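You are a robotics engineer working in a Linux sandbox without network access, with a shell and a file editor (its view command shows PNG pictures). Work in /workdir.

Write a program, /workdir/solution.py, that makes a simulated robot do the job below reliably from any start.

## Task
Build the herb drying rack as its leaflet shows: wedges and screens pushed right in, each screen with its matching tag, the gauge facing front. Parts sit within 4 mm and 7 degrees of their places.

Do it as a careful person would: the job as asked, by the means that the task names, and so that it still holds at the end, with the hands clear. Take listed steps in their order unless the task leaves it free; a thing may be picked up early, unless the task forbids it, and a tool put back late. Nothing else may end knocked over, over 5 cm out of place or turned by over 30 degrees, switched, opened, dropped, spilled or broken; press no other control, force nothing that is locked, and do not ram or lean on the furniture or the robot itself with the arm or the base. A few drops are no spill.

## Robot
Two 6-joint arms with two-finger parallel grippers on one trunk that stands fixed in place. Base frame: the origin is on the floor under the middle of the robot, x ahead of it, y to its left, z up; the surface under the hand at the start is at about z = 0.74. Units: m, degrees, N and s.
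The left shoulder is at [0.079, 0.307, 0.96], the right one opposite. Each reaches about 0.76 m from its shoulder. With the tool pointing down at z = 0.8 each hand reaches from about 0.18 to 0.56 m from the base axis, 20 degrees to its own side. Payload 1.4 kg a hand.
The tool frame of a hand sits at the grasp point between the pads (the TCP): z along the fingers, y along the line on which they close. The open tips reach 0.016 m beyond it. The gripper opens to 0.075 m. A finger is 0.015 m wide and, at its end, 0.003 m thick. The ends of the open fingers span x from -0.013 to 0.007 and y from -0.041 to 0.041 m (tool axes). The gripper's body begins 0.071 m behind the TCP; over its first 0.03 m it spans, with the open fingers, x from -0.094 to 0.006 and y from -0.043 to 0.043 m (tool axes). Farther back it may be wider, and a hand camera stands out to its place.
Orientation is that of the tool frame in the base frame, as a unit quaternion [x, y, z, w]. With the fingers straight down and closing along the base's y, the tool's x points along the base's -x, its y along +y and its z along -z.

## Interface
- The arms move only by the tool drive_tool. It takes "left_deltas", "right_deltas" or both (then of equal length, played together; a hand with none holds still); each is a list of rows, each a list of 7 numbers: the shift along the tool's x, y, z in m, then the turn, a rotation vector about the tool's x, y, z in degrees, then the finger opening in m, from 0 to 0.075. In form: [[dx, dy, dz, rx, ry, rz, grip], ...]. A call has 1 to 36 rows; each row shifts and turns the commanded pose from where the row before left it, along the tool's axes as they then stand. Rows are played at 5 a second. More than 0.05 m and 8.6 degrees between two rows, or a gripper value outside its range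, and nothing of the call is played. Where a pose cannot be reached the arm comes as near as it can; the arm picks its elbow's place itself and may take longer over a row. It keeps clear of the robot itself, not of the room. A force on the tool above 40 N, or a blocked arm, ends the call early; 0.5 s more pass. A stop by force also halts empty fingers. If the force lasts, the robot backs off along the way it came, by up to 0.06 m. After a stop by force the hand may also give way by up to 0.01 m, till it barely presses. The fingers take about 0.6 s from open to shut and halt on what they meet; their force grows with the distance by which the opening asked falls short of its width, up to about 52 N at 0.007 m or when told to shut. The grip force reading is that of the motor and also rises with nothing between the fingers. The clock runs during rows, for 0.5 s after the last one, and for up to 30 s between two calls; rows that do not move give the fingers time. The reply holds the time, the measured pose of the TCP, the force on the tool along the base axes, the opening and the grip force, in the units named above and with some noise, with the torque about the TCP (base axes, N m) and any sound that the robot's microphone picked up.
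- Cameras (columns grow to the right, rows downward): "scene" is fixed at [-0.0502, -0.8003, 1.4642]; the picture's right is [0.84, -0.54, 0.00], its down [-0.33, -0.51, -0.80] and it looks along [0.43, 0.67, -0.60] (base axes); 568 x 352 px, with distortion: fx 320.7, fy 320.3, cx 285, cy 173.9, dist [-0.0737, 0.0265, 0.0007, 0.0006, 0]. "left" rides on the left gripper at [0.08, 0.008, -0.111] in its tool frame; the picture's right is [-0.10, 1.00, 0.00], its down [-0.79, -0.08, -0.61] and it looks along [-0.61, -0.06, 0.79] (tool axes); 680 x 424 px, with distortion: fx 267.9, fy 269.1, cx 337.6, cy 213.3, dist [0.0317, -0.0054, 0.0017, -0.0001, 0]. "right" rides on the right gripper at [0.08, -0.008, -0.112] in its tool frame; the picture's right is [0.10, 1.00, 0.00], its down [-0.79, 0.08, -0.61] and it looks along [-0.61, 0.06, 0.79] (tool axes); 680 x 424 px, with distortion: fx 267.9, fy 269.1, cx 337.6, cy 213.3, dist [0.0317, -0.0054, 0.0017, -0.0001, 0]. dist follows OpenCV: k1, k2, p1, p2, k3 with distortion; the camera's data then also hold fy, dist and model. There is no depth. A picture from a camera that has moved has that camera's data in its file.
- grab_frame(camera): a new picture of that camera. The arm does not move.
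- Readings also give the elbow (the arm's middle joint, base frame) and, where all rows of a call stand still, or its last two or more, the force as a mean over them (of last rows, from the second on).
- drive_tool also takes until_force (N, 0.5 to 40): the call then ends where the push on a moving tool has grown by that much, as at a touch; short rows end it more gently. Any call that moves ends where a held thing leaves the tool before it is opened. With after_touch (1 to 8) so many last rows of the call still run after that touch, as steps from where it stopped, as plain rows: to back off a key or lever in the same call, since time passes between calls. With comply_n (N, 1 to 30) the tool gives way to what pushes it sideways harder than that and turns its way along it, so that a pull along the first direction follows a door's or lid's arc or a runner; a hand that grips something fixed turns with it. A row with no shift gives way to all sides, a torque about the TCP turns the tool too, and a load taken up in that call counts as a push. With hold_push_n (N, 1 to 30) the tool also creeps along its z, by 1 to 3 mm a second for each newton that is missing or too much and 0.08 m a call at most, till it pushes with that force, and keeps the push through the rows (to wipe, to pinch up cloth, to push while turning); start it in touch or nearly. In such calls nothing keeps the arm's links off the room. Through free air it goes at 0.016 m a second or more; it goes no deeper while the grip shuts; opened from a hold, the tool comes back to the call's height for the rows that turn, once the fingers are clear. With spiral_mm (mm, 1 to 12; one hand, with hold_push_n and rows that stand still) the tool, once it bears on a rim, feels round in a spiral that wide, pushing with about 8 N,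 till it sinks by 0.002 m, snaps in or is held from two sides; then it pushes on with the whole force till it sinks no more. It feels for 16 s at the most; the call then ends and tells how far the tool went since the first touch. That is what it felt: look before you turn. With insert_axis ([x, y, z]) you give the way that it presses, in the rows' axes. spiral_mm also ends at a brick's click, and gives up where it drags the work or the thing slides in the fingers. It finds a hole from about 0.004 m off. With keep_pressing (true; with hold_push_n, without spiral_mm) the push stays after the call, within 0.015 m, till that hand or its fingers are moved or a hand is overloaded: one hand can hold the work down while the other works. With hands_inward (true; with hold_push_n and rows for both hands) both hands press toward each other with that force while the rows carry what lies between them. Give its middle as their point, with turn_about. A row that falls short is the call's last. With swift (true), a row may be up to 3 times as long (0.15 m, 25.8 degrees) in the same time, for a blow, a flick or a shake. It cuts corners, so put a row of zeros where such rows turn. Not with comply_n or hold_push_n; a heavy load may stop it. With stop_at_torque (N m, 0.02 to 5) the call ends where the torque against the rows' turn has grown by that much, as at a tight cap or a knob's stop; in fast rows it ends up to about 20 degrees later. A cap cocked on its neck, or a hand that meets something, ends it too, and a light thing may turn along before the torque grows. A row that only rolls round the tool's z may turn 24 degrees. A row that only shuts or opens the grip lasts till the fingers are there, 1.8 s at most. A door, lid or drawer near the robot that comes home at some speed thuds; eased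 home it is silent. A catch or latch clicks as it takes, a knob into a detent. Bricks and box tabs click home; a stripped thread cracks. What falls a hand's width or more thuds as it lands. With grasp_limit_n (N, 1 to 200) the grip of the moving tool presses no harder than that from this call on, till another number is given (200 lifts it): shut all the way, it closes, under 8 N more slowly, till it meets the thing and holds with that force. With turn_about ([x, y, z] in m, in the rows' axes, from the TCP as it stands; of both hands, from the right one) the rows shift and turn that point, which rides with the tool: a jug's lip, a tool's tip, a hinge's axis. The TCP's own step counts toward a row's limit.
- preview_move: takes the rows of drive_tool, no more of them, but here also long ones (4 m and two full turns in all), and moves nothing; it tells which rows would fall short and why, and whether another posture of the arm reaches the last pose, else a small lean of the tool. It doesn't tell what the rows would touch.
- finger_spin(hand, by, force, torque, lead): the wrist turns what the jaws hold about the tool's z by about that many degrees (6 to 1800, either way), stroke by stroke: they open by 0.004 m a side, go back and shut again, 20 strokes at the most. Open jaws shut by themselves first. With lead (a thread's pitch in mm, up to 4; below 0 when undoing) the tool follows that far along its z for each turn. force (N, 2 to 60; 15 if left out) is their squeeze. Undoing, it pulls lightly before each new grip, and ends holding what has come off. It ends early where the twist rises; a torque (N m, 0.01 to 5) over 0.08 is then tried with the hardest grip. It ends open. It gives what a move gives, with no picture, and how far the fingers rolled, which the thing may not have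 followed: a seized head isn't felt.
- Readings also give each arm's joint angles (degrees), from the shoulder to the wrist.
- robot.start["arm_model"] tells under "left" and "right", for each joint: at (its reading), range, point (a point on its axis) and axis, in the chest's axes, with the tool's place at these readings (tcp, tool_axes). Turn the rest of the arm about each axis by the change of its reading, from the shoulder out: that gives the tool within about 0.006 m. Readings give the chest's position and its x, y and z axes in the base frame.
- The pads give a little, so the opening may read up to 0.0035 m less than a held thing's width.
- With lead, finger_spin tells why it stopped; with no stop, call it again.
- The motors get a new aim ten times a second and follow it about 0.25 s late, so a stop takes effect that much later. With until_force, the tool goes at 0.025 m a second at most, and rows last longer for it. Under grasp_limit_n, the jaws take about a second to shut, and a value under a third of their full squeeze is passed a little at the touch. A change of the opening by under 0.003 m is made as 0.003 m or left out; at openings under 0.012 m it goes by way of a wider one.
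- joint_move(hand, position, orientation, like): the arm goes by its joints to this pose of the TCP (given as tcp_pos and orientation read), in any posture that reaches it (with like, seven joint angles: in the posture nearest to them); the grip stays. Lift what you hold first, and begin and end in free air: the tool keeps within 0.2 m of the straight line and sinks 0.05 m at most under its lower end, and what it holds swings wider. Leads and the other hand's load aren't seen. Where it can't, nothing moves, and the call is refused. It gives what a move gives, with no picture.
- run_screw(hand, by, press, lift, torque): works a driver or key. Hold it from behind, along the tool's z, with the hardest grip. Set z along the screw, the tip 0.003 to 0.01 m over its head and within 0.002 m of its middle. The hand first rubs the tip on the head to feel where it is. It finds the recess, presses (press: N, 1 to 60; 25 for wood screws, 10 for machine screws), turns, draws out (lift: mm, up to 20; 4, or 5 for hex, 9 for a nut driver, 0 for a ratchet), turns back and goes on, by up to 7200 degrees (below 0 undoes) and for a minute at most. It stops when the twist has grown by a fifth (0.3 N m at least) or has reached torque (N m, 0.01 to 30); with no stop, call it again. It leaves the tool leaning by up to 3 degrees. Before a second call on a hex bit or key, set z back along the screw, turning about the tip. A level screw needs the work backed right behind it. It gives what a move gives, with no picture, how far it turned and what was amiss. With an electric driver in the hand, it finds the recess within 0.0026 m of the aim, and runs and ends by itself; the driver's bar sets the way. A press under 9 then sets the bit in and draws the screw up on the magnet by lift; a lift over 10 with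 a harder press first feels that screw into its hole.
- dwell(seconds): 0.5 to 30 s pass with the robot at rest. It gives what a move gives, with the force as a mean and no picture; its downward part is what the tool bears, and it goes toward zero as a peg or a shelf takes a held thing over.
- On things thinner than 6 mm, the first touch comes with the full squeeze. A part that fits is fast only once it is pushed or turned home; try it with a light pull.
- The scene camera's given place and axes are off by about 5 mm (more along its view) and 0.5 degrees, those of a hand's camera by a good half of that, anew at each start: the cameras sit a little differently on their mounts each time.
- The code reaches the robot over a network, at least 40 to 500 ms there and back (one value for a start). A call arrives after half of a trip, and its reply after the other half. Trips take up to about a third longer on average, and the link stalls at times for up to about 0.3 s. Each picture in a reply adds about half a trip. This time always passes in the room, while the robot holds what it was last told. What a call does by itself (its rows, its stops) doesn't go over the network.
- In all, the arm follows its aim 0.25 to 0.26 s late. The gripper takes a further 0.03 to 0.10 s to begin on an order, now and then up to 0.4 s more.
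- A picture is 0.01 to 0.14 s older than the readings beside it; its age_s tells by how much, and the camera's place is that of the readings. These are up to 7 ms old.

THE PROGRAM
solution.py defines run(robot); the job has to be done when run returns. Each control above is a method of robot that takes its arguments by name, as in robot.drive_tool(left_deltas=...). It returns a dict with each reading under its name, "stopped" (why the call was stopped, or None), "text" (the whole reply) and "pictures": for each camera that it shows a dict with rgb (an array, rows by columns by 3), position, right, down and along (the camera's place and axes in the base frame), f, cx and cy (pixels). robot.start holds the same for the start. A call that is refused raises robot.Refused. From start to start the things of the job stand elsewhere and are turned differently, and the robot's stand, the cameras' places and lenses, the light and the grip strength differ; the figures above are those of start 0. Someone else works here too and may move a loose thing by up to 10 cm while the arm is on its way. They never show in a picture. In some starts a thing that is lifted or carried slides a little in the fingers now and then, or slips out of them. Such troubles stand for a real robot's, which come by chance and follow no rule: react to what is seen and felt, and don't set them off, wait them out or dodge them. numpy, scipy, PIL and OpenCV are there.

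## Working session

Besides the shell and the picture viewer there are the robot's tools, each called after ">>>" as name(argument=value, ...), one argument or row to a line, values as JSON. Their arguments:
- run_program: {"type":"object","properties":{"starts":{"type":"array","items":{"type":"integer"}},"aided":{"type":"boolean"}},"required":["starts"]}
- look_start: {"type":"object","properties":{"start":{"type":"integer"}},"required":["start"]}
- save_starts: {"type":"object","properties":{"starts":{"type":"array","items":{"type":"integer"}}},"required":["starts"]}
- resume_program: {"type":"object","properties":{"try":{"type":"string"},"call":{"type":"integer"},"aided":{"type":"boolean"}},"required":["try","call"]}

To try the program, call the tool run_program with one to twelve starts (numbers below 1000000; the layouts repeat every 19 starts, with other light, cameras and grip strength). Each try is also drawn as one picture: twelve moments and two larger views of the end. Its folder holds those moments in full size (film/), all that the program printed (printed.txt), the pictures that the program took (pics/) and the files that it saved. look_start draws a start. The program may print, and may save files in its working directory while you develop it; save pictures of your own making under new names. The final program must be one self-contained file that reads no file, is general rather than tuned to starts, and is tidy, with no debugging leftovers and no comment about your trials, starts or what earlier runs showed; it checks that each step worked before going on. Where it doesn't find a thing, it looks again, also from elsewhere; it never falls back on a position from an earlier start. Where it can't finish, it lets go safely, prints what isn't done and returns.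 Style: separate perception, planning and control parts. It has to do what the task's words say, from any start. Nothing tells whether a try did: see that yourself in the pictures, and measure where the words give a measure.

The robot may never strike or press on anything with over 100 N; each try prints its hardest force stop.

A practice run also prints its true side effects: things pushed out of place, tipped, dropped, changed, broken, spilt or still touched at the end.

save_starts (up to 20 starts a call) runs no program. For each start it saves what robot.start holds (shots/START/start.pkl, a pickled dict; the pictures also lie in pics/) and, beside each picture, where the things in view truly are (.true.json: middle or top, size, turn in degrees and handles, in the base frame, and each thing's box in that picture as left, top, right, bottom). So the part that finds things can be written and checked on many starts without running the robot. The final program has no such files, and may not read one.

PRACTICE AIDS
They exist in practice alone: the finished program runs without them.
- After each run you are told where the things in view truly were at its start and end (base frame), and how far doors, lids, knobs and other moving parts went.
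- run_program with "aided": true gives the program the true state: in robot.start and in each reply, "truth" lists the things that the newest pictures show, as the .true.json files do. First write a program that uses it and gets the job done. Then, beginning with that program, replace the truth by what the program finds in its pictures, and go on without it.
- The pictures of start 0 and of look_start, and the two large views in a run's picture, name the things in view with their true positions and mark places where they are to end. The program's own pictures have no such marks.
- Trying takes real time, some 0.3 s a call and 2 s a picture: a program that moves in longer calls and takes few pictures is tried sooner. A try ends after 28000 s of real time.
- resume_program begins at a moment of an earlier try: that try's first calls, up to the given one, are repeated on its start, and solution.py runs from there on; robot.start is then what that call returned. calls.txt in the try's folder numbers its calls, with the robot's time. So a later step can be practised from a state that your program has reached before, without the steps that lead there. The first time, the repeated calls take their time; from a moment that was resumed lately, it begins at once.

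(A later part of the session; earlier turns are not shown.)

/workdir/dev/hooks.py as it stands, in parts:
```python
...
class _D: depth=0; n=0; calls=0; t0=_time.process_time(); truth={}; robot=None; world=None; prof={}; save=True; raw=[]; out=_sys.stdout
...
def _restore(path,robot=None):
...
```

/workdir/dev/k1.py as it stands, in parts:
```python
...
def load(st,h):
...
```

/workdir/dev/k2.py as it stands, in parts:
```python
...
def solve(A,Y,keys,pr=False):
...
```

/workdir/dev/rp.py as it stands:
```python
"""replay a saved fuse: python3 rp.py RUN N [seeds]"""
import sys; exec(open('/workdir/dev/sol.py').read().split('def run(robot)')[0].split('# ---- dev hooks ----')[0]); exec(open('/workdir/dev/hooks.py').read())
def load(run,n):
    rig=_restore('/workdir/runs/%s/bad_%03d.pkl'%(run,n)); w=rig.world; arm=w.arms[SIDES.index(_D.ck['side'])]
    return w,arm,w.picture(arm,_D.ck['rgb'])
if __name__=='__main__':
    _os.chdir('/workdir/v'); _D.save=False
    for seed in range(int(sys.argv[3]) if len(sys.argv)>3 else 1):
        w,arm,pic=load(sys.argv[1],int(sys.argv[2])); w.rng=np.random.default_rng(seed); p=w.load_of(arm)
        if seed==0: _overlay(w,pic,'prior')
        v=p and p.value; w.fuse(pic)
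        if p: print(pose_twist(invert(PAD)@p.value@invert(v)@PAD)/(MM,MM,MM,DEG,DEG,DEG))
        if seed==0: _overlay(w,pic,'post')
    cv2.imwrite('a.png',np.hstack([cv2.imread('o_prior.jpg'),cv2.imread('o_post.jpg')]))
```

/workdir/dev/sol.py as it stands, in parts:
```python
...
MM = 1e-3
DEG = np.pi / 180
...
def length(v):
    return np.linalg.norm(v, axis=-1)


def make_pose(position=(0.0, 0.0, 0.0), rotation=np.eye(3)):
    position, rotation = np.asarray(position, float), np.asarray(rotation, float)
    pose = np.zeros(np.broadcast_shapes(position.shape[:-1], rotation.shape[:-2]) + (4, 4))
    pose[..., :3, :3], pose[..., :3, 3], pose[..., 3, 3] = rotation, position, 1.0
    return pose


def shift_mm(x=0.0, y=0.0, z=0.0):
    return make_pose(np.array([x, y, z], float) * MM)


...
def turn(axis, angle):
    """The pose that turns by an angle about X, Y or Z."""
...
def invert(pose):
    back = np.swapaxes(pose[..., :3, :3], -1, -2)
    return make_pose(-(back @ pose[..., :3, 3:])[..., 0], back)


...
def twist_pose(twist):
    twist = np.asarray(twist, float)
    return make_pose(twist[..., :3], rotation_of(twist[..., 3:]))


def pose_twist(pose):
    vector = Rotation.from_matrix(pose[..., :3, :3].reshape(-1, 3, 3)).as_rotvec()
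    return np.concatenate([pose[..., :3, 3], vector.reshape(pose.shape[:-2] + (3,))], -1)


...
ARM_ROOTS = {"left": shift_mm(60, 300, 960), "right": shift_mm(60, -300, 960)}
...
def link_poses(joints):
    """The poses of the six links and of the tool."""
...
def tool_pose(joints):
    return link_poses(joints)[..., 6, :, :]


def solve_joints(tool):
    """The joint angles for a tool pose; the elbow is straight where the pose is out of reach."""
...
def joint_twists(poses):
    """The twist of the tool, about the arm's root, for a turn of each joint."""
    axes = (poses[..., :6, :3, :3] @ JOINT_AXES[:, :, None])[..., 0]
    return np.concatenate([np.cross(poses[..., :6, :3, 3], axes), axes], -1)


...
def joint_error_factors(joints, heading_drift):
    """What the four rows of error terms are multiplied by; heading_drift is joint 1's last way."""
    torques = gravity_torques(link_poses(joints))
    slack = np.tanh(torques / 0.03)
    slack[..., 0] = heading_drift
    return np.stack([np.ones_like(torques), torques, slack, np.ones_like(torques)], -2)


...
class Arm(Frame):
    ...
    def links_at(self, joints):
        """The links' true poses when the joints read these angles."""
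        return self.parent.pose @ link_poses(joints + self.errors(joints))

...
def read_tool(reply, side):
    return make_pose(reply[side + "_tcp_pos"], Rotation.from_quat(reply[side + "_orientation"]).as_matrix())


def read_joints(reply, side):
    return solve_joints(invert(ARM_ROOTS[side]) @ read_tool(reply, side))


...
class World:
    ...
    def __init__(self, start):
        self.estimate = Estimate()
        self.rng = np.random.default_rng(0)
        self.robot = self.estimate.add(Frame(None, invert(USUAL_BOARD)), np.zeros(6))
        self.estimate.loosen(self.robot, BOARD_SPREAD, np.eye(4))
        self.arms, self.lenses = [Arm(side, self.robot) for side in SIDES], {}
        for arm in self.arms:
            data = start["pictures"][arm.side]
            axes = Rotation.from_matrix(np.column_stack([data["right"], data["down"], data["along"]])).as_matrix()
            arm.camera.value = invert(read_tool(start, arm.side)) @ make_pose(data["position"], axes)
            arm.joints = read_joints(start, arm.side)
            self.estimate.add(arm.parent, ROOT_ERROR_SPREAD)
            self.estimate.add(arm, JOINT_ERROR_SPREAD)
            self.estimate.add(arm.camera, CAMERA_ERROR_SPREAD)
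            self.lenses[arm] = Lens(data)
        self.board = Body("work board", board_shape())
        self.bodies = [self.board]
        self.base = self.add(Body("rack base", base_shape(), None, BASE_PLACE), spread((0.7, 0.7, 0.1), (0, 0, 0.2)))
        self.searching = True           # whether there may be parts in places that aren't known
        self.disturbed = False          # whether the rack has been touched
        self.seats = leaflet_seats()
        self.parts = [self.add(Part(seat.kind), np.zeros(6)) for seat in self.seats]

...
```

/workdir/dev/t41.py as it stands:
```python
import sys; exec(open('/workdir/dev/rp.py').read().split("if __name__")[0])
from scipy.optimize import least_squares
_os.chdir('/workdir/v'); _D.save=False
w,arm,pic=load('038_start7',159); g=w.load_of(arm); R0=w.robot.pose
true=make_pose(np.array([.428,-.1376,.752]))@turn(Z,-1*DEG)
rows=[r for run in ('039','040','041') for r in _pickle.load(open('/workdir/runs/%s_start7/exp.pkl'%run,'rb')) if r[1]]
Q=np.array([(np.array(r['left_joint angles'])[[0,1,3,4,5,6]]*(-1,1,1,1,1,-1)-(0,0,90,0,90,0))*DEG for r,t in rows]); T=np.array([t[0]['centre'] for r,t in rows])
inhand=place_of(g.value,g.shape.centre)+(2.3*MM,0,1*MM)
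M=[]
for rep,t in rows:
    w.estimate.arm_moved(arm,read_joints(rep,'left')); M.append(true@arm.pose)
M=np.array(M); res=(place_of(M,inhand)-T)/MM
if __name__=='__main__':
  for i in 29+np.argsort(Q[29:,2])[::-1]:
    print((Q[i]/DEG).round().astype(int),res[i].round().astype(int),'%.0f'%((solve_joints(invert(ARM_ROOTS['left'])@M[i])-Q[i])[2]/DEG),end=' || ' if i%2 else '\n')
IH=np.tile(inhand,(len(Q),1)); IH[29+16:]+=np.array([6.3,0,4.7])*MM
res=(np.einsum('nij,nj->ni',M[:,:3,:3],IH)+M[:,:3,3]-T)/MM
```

```bash
cd /workdir/dev; export OMP_NUM_THREADS=1 OPENBLAS_NUM_THREADS=1; cat > t43.py <<'E'
__name__='x'; exec(open('/workdir/dev/t41.py').read())
import glob,json
Q2=[]
for f in glob.glob('/workdir/runs/038_start7/pics/*left.json'):
    d=json.load(open(f)); cam=make_pose(d['position'],Rotation.from_matrix(np.column_stack([d['right'],d['down'],d['along']])).as_matrix())
    Q2.append(solve_joints(invert(ARM_ROOTS['left'])@cam@invert(arm.camera.value)))
Q2=np.array([q for q in Q2 if q[2]>-20*DEG]); arm.heading_drift=0; M2=true@arm.links_at(Q2)[:,6]; print(len(Q2))
V=arm.value.reshape(4,6); QA=np.vstack([Q,Q2]); F=joint_error_factors(QA,0.0); base=(F[:,1:3]*V[1:3]).sum(1)
TILT=np.array([t[0]['tilt'] for r,t in rows])
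def jac(q):
    L=link_poses(q); J=joint_twists(L).transpose(0,2,1); p=L[:,6,:3,3]
    J=J.copy(); J[:,:3]+=np.cross(J[:,3:].transpose(0,2,1),p[:,None]).transpose(0,2,1); return J,p
def model(x,mode):
    b,c,om,cap,lam=x[:6]*DEG,x[6:9]*MM,x[9:12]*DEG,x[12]*DEG,x[13]*0.01
    q=QA+b+base; dq=0*q
    if mode=='rigid': return ARM_ROOTS['left']@twist_pose(np.r_[c,om])@tool_pose(q)
    for it in range(12 if 'true' in mode else 1):
        J,p=jac(q+dq); Wt=np.diag([1,1,1,*[x[20]*.1]*3]); J=Wt@J
        e=np.hstack([c+np.cross(om,p),np.tile(om,(len(q),1))])@Wt
        d=np.linalg.solve(J.transpose(0,2,1)@J+lam**2*np.eye(6),(J.transpose(0,2,1)@e[...,None]))[...,0]
        n=np.abs(d).max(1,keepdims=True) if 'max' in mode else length(d)[:,None]
        d=np.clip(d,-cap,cap) if 'clip' in mode else d*np.tanh(n/cap)*cap/n if 'soft' in mode else d if 'none' in mode else d/np.maximum(1,n/cap)
        dq=d if 'true' not in mode else 0.5*(dq+d)
    return ARM_ROOTS['left']@tool_pose(q+dq)
def resid(x,mode,parts=False):
    P=model(x,mode); ih=IH.copy(); ih[:45]+=x[14:17]*MM; ih[45:]+=x[17:20]*MM
    r1=(np.einsum('nij,nj->ni',P[:len(Q),:3,:3],ih)+P[:len(Q),:3,3]-T)/MM
    r2=pose_twist(invert(M2)@P[len(Q):])/(MM,MM,MM,.25*DEG,.25*DEG,.25*DEG)
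    if parts: return r1,r2
    return np.r_[r1.ravel(),r2.ravel(),x[14:20]*0.5,(x[20]-3)*.1]
if 'lib' not in globals():
  for mode in ['rigid','none','max','norm','clip','soft','true max','true norm','true none']:
    x0=np.r_[V[0]/DEG-(1.2,1.3,0,0,0,0),24,4,-4,0,0,0,9,1,np.zeros(6),3]
    s=least_squares(resid,x0,args=(mode,),max_nfev=60); r1,r2=resid(s.x,mode,True)
    print(mode,'rms %.2f max %.1f normal %.2f'%(np.sqrt((r1**2).mean()),length(r1).max(),np.sqrt((r2**2).mean())),s.x)
E
python3 t43.py | tr -s ' '
```

```text
76
rigid rms 4.09 max 15.2 normal 1.24 [-39.3 0.4 -0.1 5.2 -0.1 0.6 19.9 2.4 -5.8 -0.2 -0.9 39. 9. 1. 2.1 -2.2 0.3 2.1 -1.3 -1.6 3. ]
none rms 2.66 max 11.4 normal 0.80 [ 39. 0.1 1.1 4.5 -0.1 0.2 18.8 15.5 -3.1 0.8 -0.8 -39.7 44. 3.7 -0.1 -0.4 -0.5 -0.6 -0.6 -1.8 28. ]
max rms 1.28 max 4.8 normal 0.32 [-0.9 0.6 0.7 4.5 -0.4 0.4 23.1 2.4 -3.2 0. -1.2 0.5 8.7 0.9 1. 0.2 -0.3 -1.1 0.3 -0.6 8.5]
norm rms 1.34 max 5.0 normal 0.33 [-0.9 0.6 0.7 4.5 -0.4 0.3 23.2 2.3 -3.1 0. -1.2 0.5 10.9 0.9 1. 0.3 -0.5 -1. 0.3 -0.9 6.5]
clip rms 2.67 max 11.5 normal 0.73 [ 10.4 -0. 1.1 4.5 -0.2 0.3 24.8 5.4 -3.1 0.4 -1. -11. 11.2 4.4 -0.6 -0.7 -0.7 -0.7 -0.8 -1.9 26. ]
soft rms 1.56 max 5.6 normal 0.54 [-1.2 0.7 0.6 4.5 -0.4 0.3 25.2 2.8 -3.2 0. -1.3 0.9 14.2 0.9 1. 0.4 -0.6 -1.2 0.6 -1.1 12.3]
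true max rms 1.48 max 6.9 normal 0.30 [-0.7 0.6 0.7 4.5 -0.2 0.4 23.3 4.5 -5.3 -0. -1.4 0.3 9.2 1. 1.4 0.2 0. -0.9 0. -0.4 13.7]
true norm rms 1.52 max 6.9 normal 0.32 [-0.7 0.6 0.7 4.5 -0.2 0.4 23.4 4.4 -5.3 -0.1 -1.4 0.3 11.3 1. 1.3 0.2 -0.1 -0.9 -0. -0.6 14.8]
true none rms 2.65 max 11.1 normal 0.82 [ 47. -0.1 1.5 4.4 0. 0.2 25.3 0.4 -3.9 0.1 -1.2 -47.8 188.9 4.1 -0.3 -0.6 -0.4 -0.5 -1. -1.8 28.6]
```

```bash
cd /workdir/dev; export OMP_NUM_THREADS=1 OPENBLAS_NUM_THREADS=1; cat > t44.py <<'E'
lib=1; exec(open('/workdir/dev/t43.py').read())
def step(q,e,lam,wt):
    J,p=jac(q); Wt=np.diag([1,1,1,wt,wt,wt]); J=Wt@J
    return np.linalg.solve(J.transpose(0,2,1)@J+lam**2*np.eye(6),(J.transpose(0,2,1)@(e@Wt)[...,None]))[...,0]
def err(A,B): return np.hstack([(B-A)[:,:3,3],Rotation.from_matrix(B[:,:3,:3]@A[:,:3,:3].transpose(0,2,1)).as_rotvec()])
def model(x,mode):
    b,c,om,cap,lam,wt=x[:6]*DEG,x[6:9]*MM,x[9:12]*DEG,x[12]*DEG,x[13]*0.01,x[20]*.1
    C=make_pose(c,Rotation.from_rotvec(om).as_matrix()); q=QA+b+base
    def capped(d): return d/np.maximum(1,(length(d)[:,None] if 'norm' in mode else np.abs(d).max(1,keepdims=True))/cap)
    if 'exact' in mode: dq=capped(solve_joints(C@tool_pose(q))-q)
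    elif 'read' in mode: P=tool_pose(QA); dq=capped(step(QA,err(P,C@P),lam,wt))
    elif 'back' in mode:
        dq=0*q
        for it in range(14):
            t=(QA if 'nob' in mode else q)+dq; d=capped(solve_joints(invert(C)@tool_pose(t))-t); dq=0.5*(dq-d)
    else:
        P=C@tool_pose(q); dq=0*q
        for it in range(int(mode[-1])):
            dq=dq+step(q+dq,err(tool_pose(q+dq),P),lam,wt)
            if 'each' in mode: dq=capped(dq)
        dq=capped(dq+b+base)-b-base if 'incl' in mode else capped(dq)
    return ARM_ROOTS['left']@tool_pose(q+dq)
for mode in ['n1','n2','each2','n3','incl1','exact','read','read norm','back','back nob']:
    x0=np.r_[V[0]/DEG-(1.2,0,0,0,0,0),24,4,-4,0,-1.2,0,9,1,np.zeros(6),5]
    s=least_squares(resid,x0,args=(mode,),max_nfev=40); r1,r2=resid(s.x,mode,True)
    print(mode,'rms %.2f max %.1f normal %.2f'%(np.sqrt((r1**2).mean()),length(r1).max(),np.sqrt((r2**2).mean())),s.x)
E
python3 t44.py | tr -s ' '
```

```text
76
n1 rms 1.28 max 4.8 normal 0.32 [-0.9 0.6 0.7 4.5 -0.4 0.4 23.2 2.4 -3.3 0. -1.2 0.5 8.7 0.9 1. 0.2 -0.3 -1.1 0.3 -0.6 8.4]
n2 rms 1.84 max 10.0 normal 0.33 [-0.6 0.4 1.2 4.4 -0.2 0.2 25.2 3.1 -4. -0. -1.4 -0. 10.4 1.7 1.2 0.2 -0.4 -0.4 -0.2 -1.2 17.3]
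each2 rms 1.38 max 4.9 normal 0.22 [-0.7 0.6 0.7 4.6 -0.3 0.3 23.3 3.7 -4.4 -0. -1.3 0.3 9.3 1.2 1.3 0.2 -0.1 -0.8 0.2 -0.5 7.1]
n3 rms 1.53 max 6.0 normal 0.23 [-0.8 0.6 0.8 4.5 -0.3 0.3 23.5 3.6 -4.3 -0.1 -1.4 0.4 9.4 1.9 1.3 0.3 -0.2 -0.8 0.1 -0.7 18.4]
incl1 rms 2.75 max 12.4 normal 0.70 [-5.6 0.4 0.7 4.7 -0.2 0.3 26. -1. -3.5 0. -1.1 5. 17.8 3.5 0.1 -0.6 -0.1 -0.3 -0.8 -1.3 28.6]
exact rms 1.84 max 9.8 normal 0.33 [ -0.7 0.6 0.7 4.6 -0.2 0.3 23.7 3.9 -5.2 -0.1 -1.4 0.1 9.3 -1874. 1.2 0.3 -0.1 -0.6 -0.1 -0.9 3. ]
read rms 1.27 max 4.7 normal 0.33 [-0.9 0.5 0.9 4.5 -0.2 0.4 24. 2.7 -3.3 0.1 -1.4 0.6 9. 1. 1. 0.1 -0.2 -1. 0.2 -0.6 8.9]
read norm rms 1.34 max 5.4 normal 0.33 [-0.9 0.5 0.9 4.4 -0.2 0.4 24.2 2.7 -3.2 0.1 -1.4 0.6 11.2 1. 1.1 0.1 -0.5 -1. 0.2 -0.8 7.2]
back rms 1.34 max 4.8 normal 0.22 [ -1. 0.6 0.7 4.6 -0.3 0.3 23.5 3.6 -4.3 -0. -1.3 0.6 9.1 -80.4 1.2 0.2 -0.1 -0.9 0.3 -0.5 3. ]
back nob rms 1.36 max 4.7 normal 0.33 [ -1. 0.5 0.8 4.6 -0.1 0.4 24. 4.2 -4.4 0. -1.5 0.6 9.1 299.7 1.3 0. 0.1 -0.9 0.1 -0.3 3. ]
```

```bash
cd /workdir/dev; export OMP_NUM_THREADS=1 OPENBLAS_NUM_THREADS=1; ls ../shots | tr '\n' ' '; ls ../shots/7 ../shots/7/pics; cat > t45.py <<'E'
import sys,glob,json; exec(open('/workdir/dev/rp.py').read().split("if __name__")[0])
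_os.chdir('/workdir/v'); _D.save=False; out={}
for f in sorted(glob.glob('/workdir/runs/0[23]*_start*/ck_[01][0-9]_*.pkl')):
    s=int(f.split('_start')[1].split('/')[0]); k=int(_os.path.basename(f)[3:5])
    if k>=2 and (s not in out or k>=out[s][0]): out[s]=(k,f)
D=[]
for s,(k,f) in sorted(out.items()):
    try:
        w=_restore(f).world
        t=json.load(open('/workdir/shots/%d/pics/000_scene.true.json'%s)); t=t if isinstance(t,list) else t['things']
    except Exception as e: print(s,repr(e)[:80]); continue
    b=[x for x in t if x['name']=='rack base'][0]
    true=make_pose(np.array([*b['centre'][:2],.752]))@turn(Z,(b['yaw']+90)*DEG)@shift_mm(-75,0,0)
    for a in w.arms:
        r=pose_twist(invert(ARM_ROOTS[a.side])@true@a.parent.pose); q0=read_joints(_D.start,a.side); a.heading_drift=0
        e=((true@a.links_at(q0)[6])[:3,3]-_D.start[a.side+'_tcp_pos'])/MM
        print(s,k,a.side[0],'root',r/(MM,MM,MM,DEG,DEG,DEG),'b',a.value[:6]/DEG,'start err',e); D.append((s,a.side,r,a.value,q0))
_pickle.dump(D,open('/tmp/roots.pkl','wb'))
E
python3 t45.py | tr -s ' '
```

```text
0 1 10 11 12 13 14 15 16 17 18 2 3 4 5 6 7 8 9 ../shots/7:
pics
start.pkl

../shots/7/pics:
000_left.json
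000_left.png
000_left.true.json
000_right.json
000_right.png
000_right.true.json
000_scene.json
000_scene.png
000_scene.true.json
1 13 l root [ 1.4 0.4 -1.1 -0.1 -1. 0.3] b [-0.3 0.1 0.7 -0.4 -0.3 0.6] start err [-0.2 1.2 -1.5]
1 13 r root [10.5 3.8 -1.8 -0. -1.3 0.3] b [-0.2 0.7 0.2 2.2 -0.8 -1. ] start err [ 0.7 -1.4 0.3]
2 13 l root [-2.7 3.6 -0.4 0. -0.9 0.1] b [-0.4 0.4 -0.1 -1.3 -0.3 0.5] start err [-1. -1.1 -0.7]
2 13 r root [ 5.3 6.2 -2.6 -0. -1.2 0.1] b [-0.1 0.6 -0.2 1.7 -1.5 -1.6] start err [ 0.3 -2.2 -0.3]Traceback (most recent call last):
  File "/workdir/dev/t45.py", line 12, in <module>
    b=[x for x in t if x['name']=='rack base'][0]
      ~~~~~~~~~~~~~~~~~~~~~~~~~~~~~~~~~~~~~~~~^^^
IndexError: list index out of range
```

```bash
cd /workdir; wc -l src/*; cat src/30_arm*; cat db; cat build.py
```

```text
    28 src/00_head.py
   142 src/10_geometry.py
   268 src/20_shapes.py
   125 src/25_parts.py
   156 src/30_arm.py
   166 src/40_estimate.py
   267 src/42_picture.py
   425 src/44_world.py
   139 src/46_find.py
   233 src/50_space.py
   420 src/52_grips.py
    79 src/54_views.py
   219 src/60_control.py
   141 src/70_scout.py
   229 src/74_handle.py
   197 src/78_build.py
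  3234 total
# ==================================================================================================
# Arms.  Joint angles are counted from the pose with the upper arm upright and the hand ahead, and
# poses are given from the point where the first joint's axis meets the height of the shoulder.
# ==================================================================================================

SIDES = ("left", "right")
ARM_ROOTS = {"left": shift_mm(60, 300, 960), "right": shift_mm(60, -300, 960)}
LINKS = np.array([[0, 0, 0], [20, 0, 0], [0, 0, 264], [245, 0, 60], [74, 0, 0], [0, 0, 0]]) * MM
JOINT_AXES = np.array([Z, Y, Y, Y, Z, X])
JOINT_LIMITS = np.array([[-148, 148], [-88, 118], [-88, 85], [-88, 88], [-88, 88], [-118, 118]]) * DEG
WRIST_TO_TOOL = shift_mm(166.3, 0, -44.1) @ turn(Y, np.pi / 2)
FULL_OPENING = 75 * MM


def link_poses(joints):
    """The poses of the six links and of the tool."""
    pose, poses = np.eye(4), []
    for i in range(6):
        pose = pose @ make_pose(LINKS[i]) @ turn(JOINT_AXES[i], joints[..., i])
        poses.append(pose)
    return np.stack([*poses, pose @ WRIST_TO_TOOL], -3)


def tool_pose(joints):
    return link_poses(joints)[..., 6, :, :]


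def solve_joints(tool):
    """The joint angles for a tool pose; the elbow is straight where the pose is out of reach."""
    wrist = tool @ invert(WRIST_TO_TOOL)
    place = wrist[..., :3, 3]
    heading = np.arctan2(place[..., 1], place[..., 0])
    m = turn(Z, -heading) @ wrist
    swing = np.arcsin(np.clip(m[..., 1, 0], -1, 1))
    dip = np.arctan2(-m[..., 2, 0], m[..., 0, 0])
    roll = np.arctan2(-m[..., 1, 2], m[..., 1, 1])
    out = length(place[..., :2]) - LINKS[1, 0] - LINKS[4, 0] * np.cos(dip)
    up = place[..., 2] + LINKS[4, 0] * np.sin(dip)
    upper, fore = length(LINKS[2]), length(LINKS[3])
    bend = np.arccos(np.clip((out ** 2 + up ** 2 - upper ** 2 - fore ** 2) / (2 * upper * fore), -1, 1))
    shoulder = np.arctan2(out, up) - np.arctan2(fore * np.sin(bend), upper + fore * np.cos(bend))
    elbow = bend - np.arctan2(LINKS[3, 0], LINKS[3, 2])
    return np.stack([heading, shoulder, elbow, dip - shoulder - elbow, swing, roll], -1)


def joint_room(joints):
    """How far the joints are from their stops and the elbow from being stretched."""
    stops = np.minimum(joints - JOINT_LIMITS[:, 0], JOINT_LIMITS[:, 1] - joints).min(-1)
    return np.minimum(stops, (joints[..., 2] + np.arctan2(LINKS[3, 0], LINKS[3, 2])) / 2 - 4 * DEG)


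def joint_twists(poses):
    """The twist of the tool, about the arm's root, for a turn of each joint."""
    axes = (poses[..., :6, :3, :3] @ JOINT_AXES[:, :, None])[..., 0]
    return np.concatenate([np.cross(poses[..., :6, :3, 3], axes), axes], -1)


LINK_MASSES = np.array([0, 1.0, 0.9, 0.45, 0.4, 0.6])
LINK_MIDDLES = np.array([[0, 0, 0], [0, 0, 132], [122, 0, 30], [37, 0, 20], [0, 0, 0], [76, 0, -4]]) * MM


def gravity_torques(poses):
    middles = (poses[..., :6, :3, :3] @ LINK_MIDDLES[:, :, None])[..., 0] + poses[..., :6, :3, 3]
    twists = joint_twists(poses)
    rises = twists[..., :, None, 2] + np.cross(twists[..., :, None, 3:], middles[..., None, :, :])[..., 2]
    return -9.81 * (np.triu(rises) @ LINK_MASSES)


# A joint's true angle differs from its reading by an offset, by sag under the torque that it bears,
# by backlash and by a remainder that changes from posture to posture.  These are the terms' usual
# sizes and spreads, six to a row.
JOINT_ERROR_USUAL = np.array([[0, 0, 0, 0, 0, 0], [0, 0.05, 0.01, 0.36, 0.6, 0.3],
                              [-0.09, 0, 0, 0.12, 0.1, 0], [0, 0, 0, 0, 0, 0]]).ravel() * DEG
JOINT_ERROR_SPREAD = np.array([[0.5, 0.6, 0.6, 1.8, 1.8, 1.8], [0, 0.04, 0.04, 0.15, 0.25, 0.3],
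                               [0.04, 0, 0, 0.06, 0.06, 0.05], [0.05, 0.04, 0.04, 0.08, 0.08, 0.1]]).ravel() * DEG
ROOT_ERROR_USUAL = twist_pose([0, 0, -1.3 * MM, 0, -1.05 * DEG, 0])
ROOT_ERROR_SPREAD = np.array([4 * MM, 4 * MM, 2.5 * MM, 0.2 * DEG, 0.4 * DEG, 0.1 * DEG])
CAMERA_ERROR_SPREAD = np.array([2.5 * MM] * 3 + [0.7 * DEG] * 3)


def joint_error_factors(joints, heading_drift):
    """What the four rows of error terms are multiplied by; heading_drift is joint 1's last way."""
    torques = gravity_torques(link_poses(joints))
    slack = np.tanh(torques / 0.03)
    slack[..., 0] = heading_drift
    return np.stack([np.ones_like(torques), torques, slack, np.ones_like(torques)], -2)


# A finger's sections from the tip back, in the tool's axes: z, the back edge's x, and the thickness.
FINGER_SECTIONS = np.array([[16, -4, 2.5], [0, -19, 4.5], [-10, -28, 6.5], [-20, -38, 10], [-32, -50, 15.5],
                            [-41, -63, 19.5], [-48, -80, 22], [-52, -96, 23], [-70, -96, 28]]) * MM
FINGER_FRONT = 7 * MM
PAD_SPOTS = np.array([[-1, 0, 11], [-3, 0, 6], [-5, 0, 1]]) * MM
PAD = make_pose(PAD_SPOTS[1])
HAND_BODY = block((-96, 8), 84, (-90, -61))[0]


def finger_corners(sections):
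    """Corners of the finger on the side of +y, with the hand shut."""
    return np.array([(x, y, z) for z, back, thickness in sections
                     for x in (FINGER_FRONT, back) for y in (0, thickness)])


def finger_points():
    points = []
    for z in np.array([16, 12, 8, 4, 0, -5, -10, -16, -22, -29, -36, -43, -48, -52, -61, -70]) * MM:
        back, thickness = (np.interp(-z, -FINGER_SECTIONS[:, 0], FINGER_SECTIONS[:, i]) for i in (1, 2))
        count = min(2 + int((FINGER_FRONT - back) / (6 * MM)), 7)
        points += [(x, y, z) for x in np.linspace(FINGER_FRONT, back, count) for y in (0, thickness)]
        points += [(x, thickness / 2, z) for x in (FINGER_FRONT, back) if thickness > 8 * MM]
    return np.array(points)


FINGER_POINTS = finger_points()
FINGER_HULLS = [finger_corners(FINGER_SECTIONS[:4]), finger_corners(FINGER_SECTIONS[3:6]),
                finger_corners(FINGER_SECTIONS[5:])]


def sphere_row(start, end, count, radius):
    return np.column_stack([np.linspace(start, end, count), np.full(count, radius)]) * MM


# Spheres that cover the rest of the arm, as x, y, z and radius, by the index of their link.
ARM_SPHERES = {
    0: sphere_row((0, 0, -75), (15, 0, 0), 3, 55),
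    1: sphere_row((0, 0, 50), (0, 0, 264), 6, 45),
    2: sphere_row((10, 0, 50), (245, 0, 60), 8, 38),
    3: np.vstack([sphere_row((25, 0, 0), (50, 0, 5), 2, 36), sphere_row((74, 0, 47), (74, 0, 70), 2, 36)]),
    6: np.vstack([*(sphere_row((-86, y, -78), (-3, y, -78), 6, 13) for y in (-32, -11, 11, 32)),
                  sphere_row((-44, 0, -105), (-44, 0, -175), 5, 31), sphere_row((-83, -9, -97), (-83, 9, -97), 2, 16),
                  sphere_row((-10, 0, -121), (70, 0, -121), 9, 9), sphere_row((88, -9, -121), (88, 9, -121), 2, 17)]),
}
HAND_LUMPS = np.array([[0, 0, 4, 20], [-8, 0, -20, 34], [-10, 0, -65, 46], [-65, 0, -70, 46], [-44, 0, -125, 36],
                       [-44, 0, -170, 40], [30, 0, -121, 18], [82, 0, -121, 27]]) * MM
CAMERA_SPHERE = ARM_SPHERES[6][-2:].mean(0)
HAND_BODY_SPHERE = ARM_SPHERES[6][0, 3]
SPHERE_RADII = np.concatenate([spheres[:, 3] for spheres in ARM_SPHERES.values()])
SPHERE_LINKS = np.concatenate([np.full(len(spheres), link) for link, spheres in ARM_SPHERES.items()])


def sphere_centres(poses):
    return np.concatenate([transform(poses[..., link, :, :], spheres[:, :3])
                           for link, spheres in ARM_SPHERES.items()], -2)


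def both_fingers(points, opening):
    """Points of one finger, placed on both fingers at an opening."""
    one = points + opening / 2 * Y
    return np.vstack([one, one * (1, -1, 1)])


def aimed_tool(position, yaw=0.0, pitch=0.0, roll=0.0):
    """A tool pose.  With no turn the fingers point down, and pitch raises them toward +x."""
    return make_pose(position) @ turn(Z, yaw) @ turn(Y, np.pi - np.asarray(pitch)) @ turn(Z, roll)


#!/bin/bash
# dev build: db [checkpoint] [extra settings]
cd /workdir; ck=None; [ -n "$1" ] && [ "$1" != - ] && ck="'$(ls /workdir/runs/$1)'"
python3 build.py dev/hooks.py dev/traces.py dev/run_steps.py "CK=$ck;STEPS=14;${2:-pass}" && tail -1 solution.py && python3 -c "import ast;ast.parse(open('/workdir/solution.py').read())"
"""python3 build.py [dev files...] : concatenates src (and dev add-ons) into solution.py"""
import sys,glob
def build(extra=(),out='/workdir/solution.py'):
    s=''.join(open(f).read() for f in sorted(glob.glob('/workdir/src/*.py'))).rstrip()+'\n'
    for f in extra: s+='\n\n'+(open(f).read() if f.endswith('.py') else f+'\n')
    open(out,'w').write(s)
if __name__=='__main__':
    build(sys.argv[1:]); build((),'/workdir/dev/sol.py')
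```

```bash
cd /workdir; cat src/40_estimate*
```

```text
# ==================================================================================================
# Perception: the estimate of where everything is
# ==================================================================================================

def spread(shift, angle):
    """Standard deviations of a twist, from millimetres and degrees: one number or three of each."""
    return np.concatenate([np.broadcast_to(shift, 3) * MM, np.broadcast_to(angle, 3) * DEG])


class Frame:
    """A pose that is estimated relative to a parent frame, or to the board if it has none."""
    slot = slice(0, 0)

    def __init__(self, parent, value):
        self.parent, self.value = parent, value

    @property
    def local(self):
        return self.value

    @property
    def pose(self):
        return self.local if self.parent is None else self.parent.pose @ self.local

    def stepped(self, value, step):
        return value @ twist_pose(step)

    def own_jacobian(self):
        return adjoint(self.pose)

    def jacobian(self, size):
        """The twist of this frame about the board's origin for a change in each unknown."""
        matrix = np.zeros((6, size)) if self.parent is None else self.parent.jacobian(size)
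        if self.slot.stop:
            matrix[:, self.slot] = self.own_jacobian()
        return matrix


class Body(Frame):
    """A frame with a shape.  It takes part in seeing and planning only while it is known."""

    def __init__(self, name, shape, parent=None, value=np.eye(4), known=True):
        super().__init__(parent, value)
        self.name, self.shape, self.known = name, shape, known

    @property
    def centre(self):
        return place_of(self.pose, self.shape.centre)

    @property
    def held(self):
        return isinstance(self.parent, Arm)


class Part(Body):
    """A loose part of the kit.  grip is how it was last taken, seat its place in the rack once it is
    there, and lost_at where it was last if it has gone missing."""

    def __init__(self, kind):
        super().__init__(kind.name, kind.shape, known=False)
        self.kind, self.grip, self.seat, self.lost_at = kind, None, None, None


class Arm(Frame):
    """An arm.  As a frame it is the true pose of the tool, and its value is the joints' errors."""

    def __init__(self, side, robot_frame):
        super().__init__(Frame(robot_frame, ARM_ROOTS[side] @ ROOT_ERROR_USUAL), JOINT_ERROR_USUAL)
        self.side = side
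        self.camera = Frame(self, np.eye(4))
        self.joints = np.zeros(6)
        self.heading_drift = 0.0
        self.opening = FULL_OPENING

    def errors(self, joints):
        return (joint_error_factors(joints, self.heading_drift) * self.value.reshape(4, 6)).sum(-2)

    @property
    def true_joints(self):
        return self.joints + self.errors(self.joints)

    @property
    def local(self):
        return tool_pose(self.true_joints)

    def stepped(self, value, step):
        return value + step

    def own_jacobian(self):
        twists = joint_twists(link_poses(self.true_joints)).T
        factors = joint_error_factors(self.joints, self.heading_drift)
        return adjoint(self.parent.pose) @ np.tile(twists, 4) * factors.ravel()

    def links_at(self, joints):
        """The links' true poses when the joints read these angles."""
        return self.parent.pose @ link_poses(joints + self.errors(joints))

    def joints_for(self, tool):
        """The joint readings at which the tool truly has a pose."""
        true = solve_joints(invert(self.parent.pose) @ tool)
        return true - self.errors(true - self.errors(true))


class Estimate:
    """The frames and the joint covariance of their errors: an iterated Kalman filter."""

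    def __init__(self):
        self.frames, self.covariance = [], np.zeros((0, 0))

    @property
    def size(self):
        return len(self.covariance)

    def add(self, frame, spreads):
        frame.slot = slice(self.size, self.size + len(spreads))
        self.covariance = np.pad(self.covariance, (0, len(spreads)))
        self.covariance[frame.slot, frame.slot] = np.diag(spreads ** 2)
        self.frames.append(frame)
        return frame

    def loosen(self, frame, spreads, axes):
        """Adds uncertainty to a frame, with spreads given in the axes of some pose."""
        mapping = adjoint(invert(frame.pose) @ axes) * spreads
        self.covariance[frame.slot, frame.slot] += mapping @ mapping.T

    def reset(self, frame, parent, value, spreads, axes=None):
        """Gives a frame a new parent and pose, unrelated to its old one."""
        frame.parent, frame.value = parent, value
        self.covariance[frame.slot] = self.covariance[:, frame.slot] = 0
        self.loosen(frame, spreads, frame.pose if axes is None else axes)

    def arm_moved(self, arm, joints):
        """Takes new joint readings; the posture-bound part of the arm's error fades with the move."""
        change = joints - arm.joints
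        kept = np.exp(-length(change) / (25 * DEG))
        fading = slice(arm.slot.stop - 6, arm.slot.stop)
        self.covariance[fading] *= kept
        self.covariance[:, fading] *= kept
        self.covariance[fading, fading] += np.diag((1 - kept ** 2) * JOINT_ERROR_SPREAD[-6:] ** 2)
        arm.value = arm.value * np.repeat([1, 1, 1, kept], 6)
        arm.heading_drift = float(np.clip(arm.heading_drift + change[0] / (0.15 * DEG), -1, 1))
        arm.joints = joints

    def relative_jacobian(self, frame, other, axes=np.eye(4)):
        return adjoint(invert(axes)) @ (frame.jacobian(self.size) - other.jacobian(self.size))

    def values(self):
        return [frame.value for frame in self.frames]

    def belief(self):
        return self.values(), self.covariance.copy()

    def restore(self, belief):
        self.apply(belief[0], np.zeros(self.size))
        self.covariance = belief[1].copy()

    def apply(self, values, correction):
        for frame, value in zip(self.frames, values):
            frame.value = frame.stepped(value, correction[frame.slot])

    def narrowed(self, information):
        """The covariance after measurements with this information matrix."""
        result = np.linalg.solve(np.eye(self.size) + self.covariance @ information, self.covariance)
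        return (result + result.T) / 2
```

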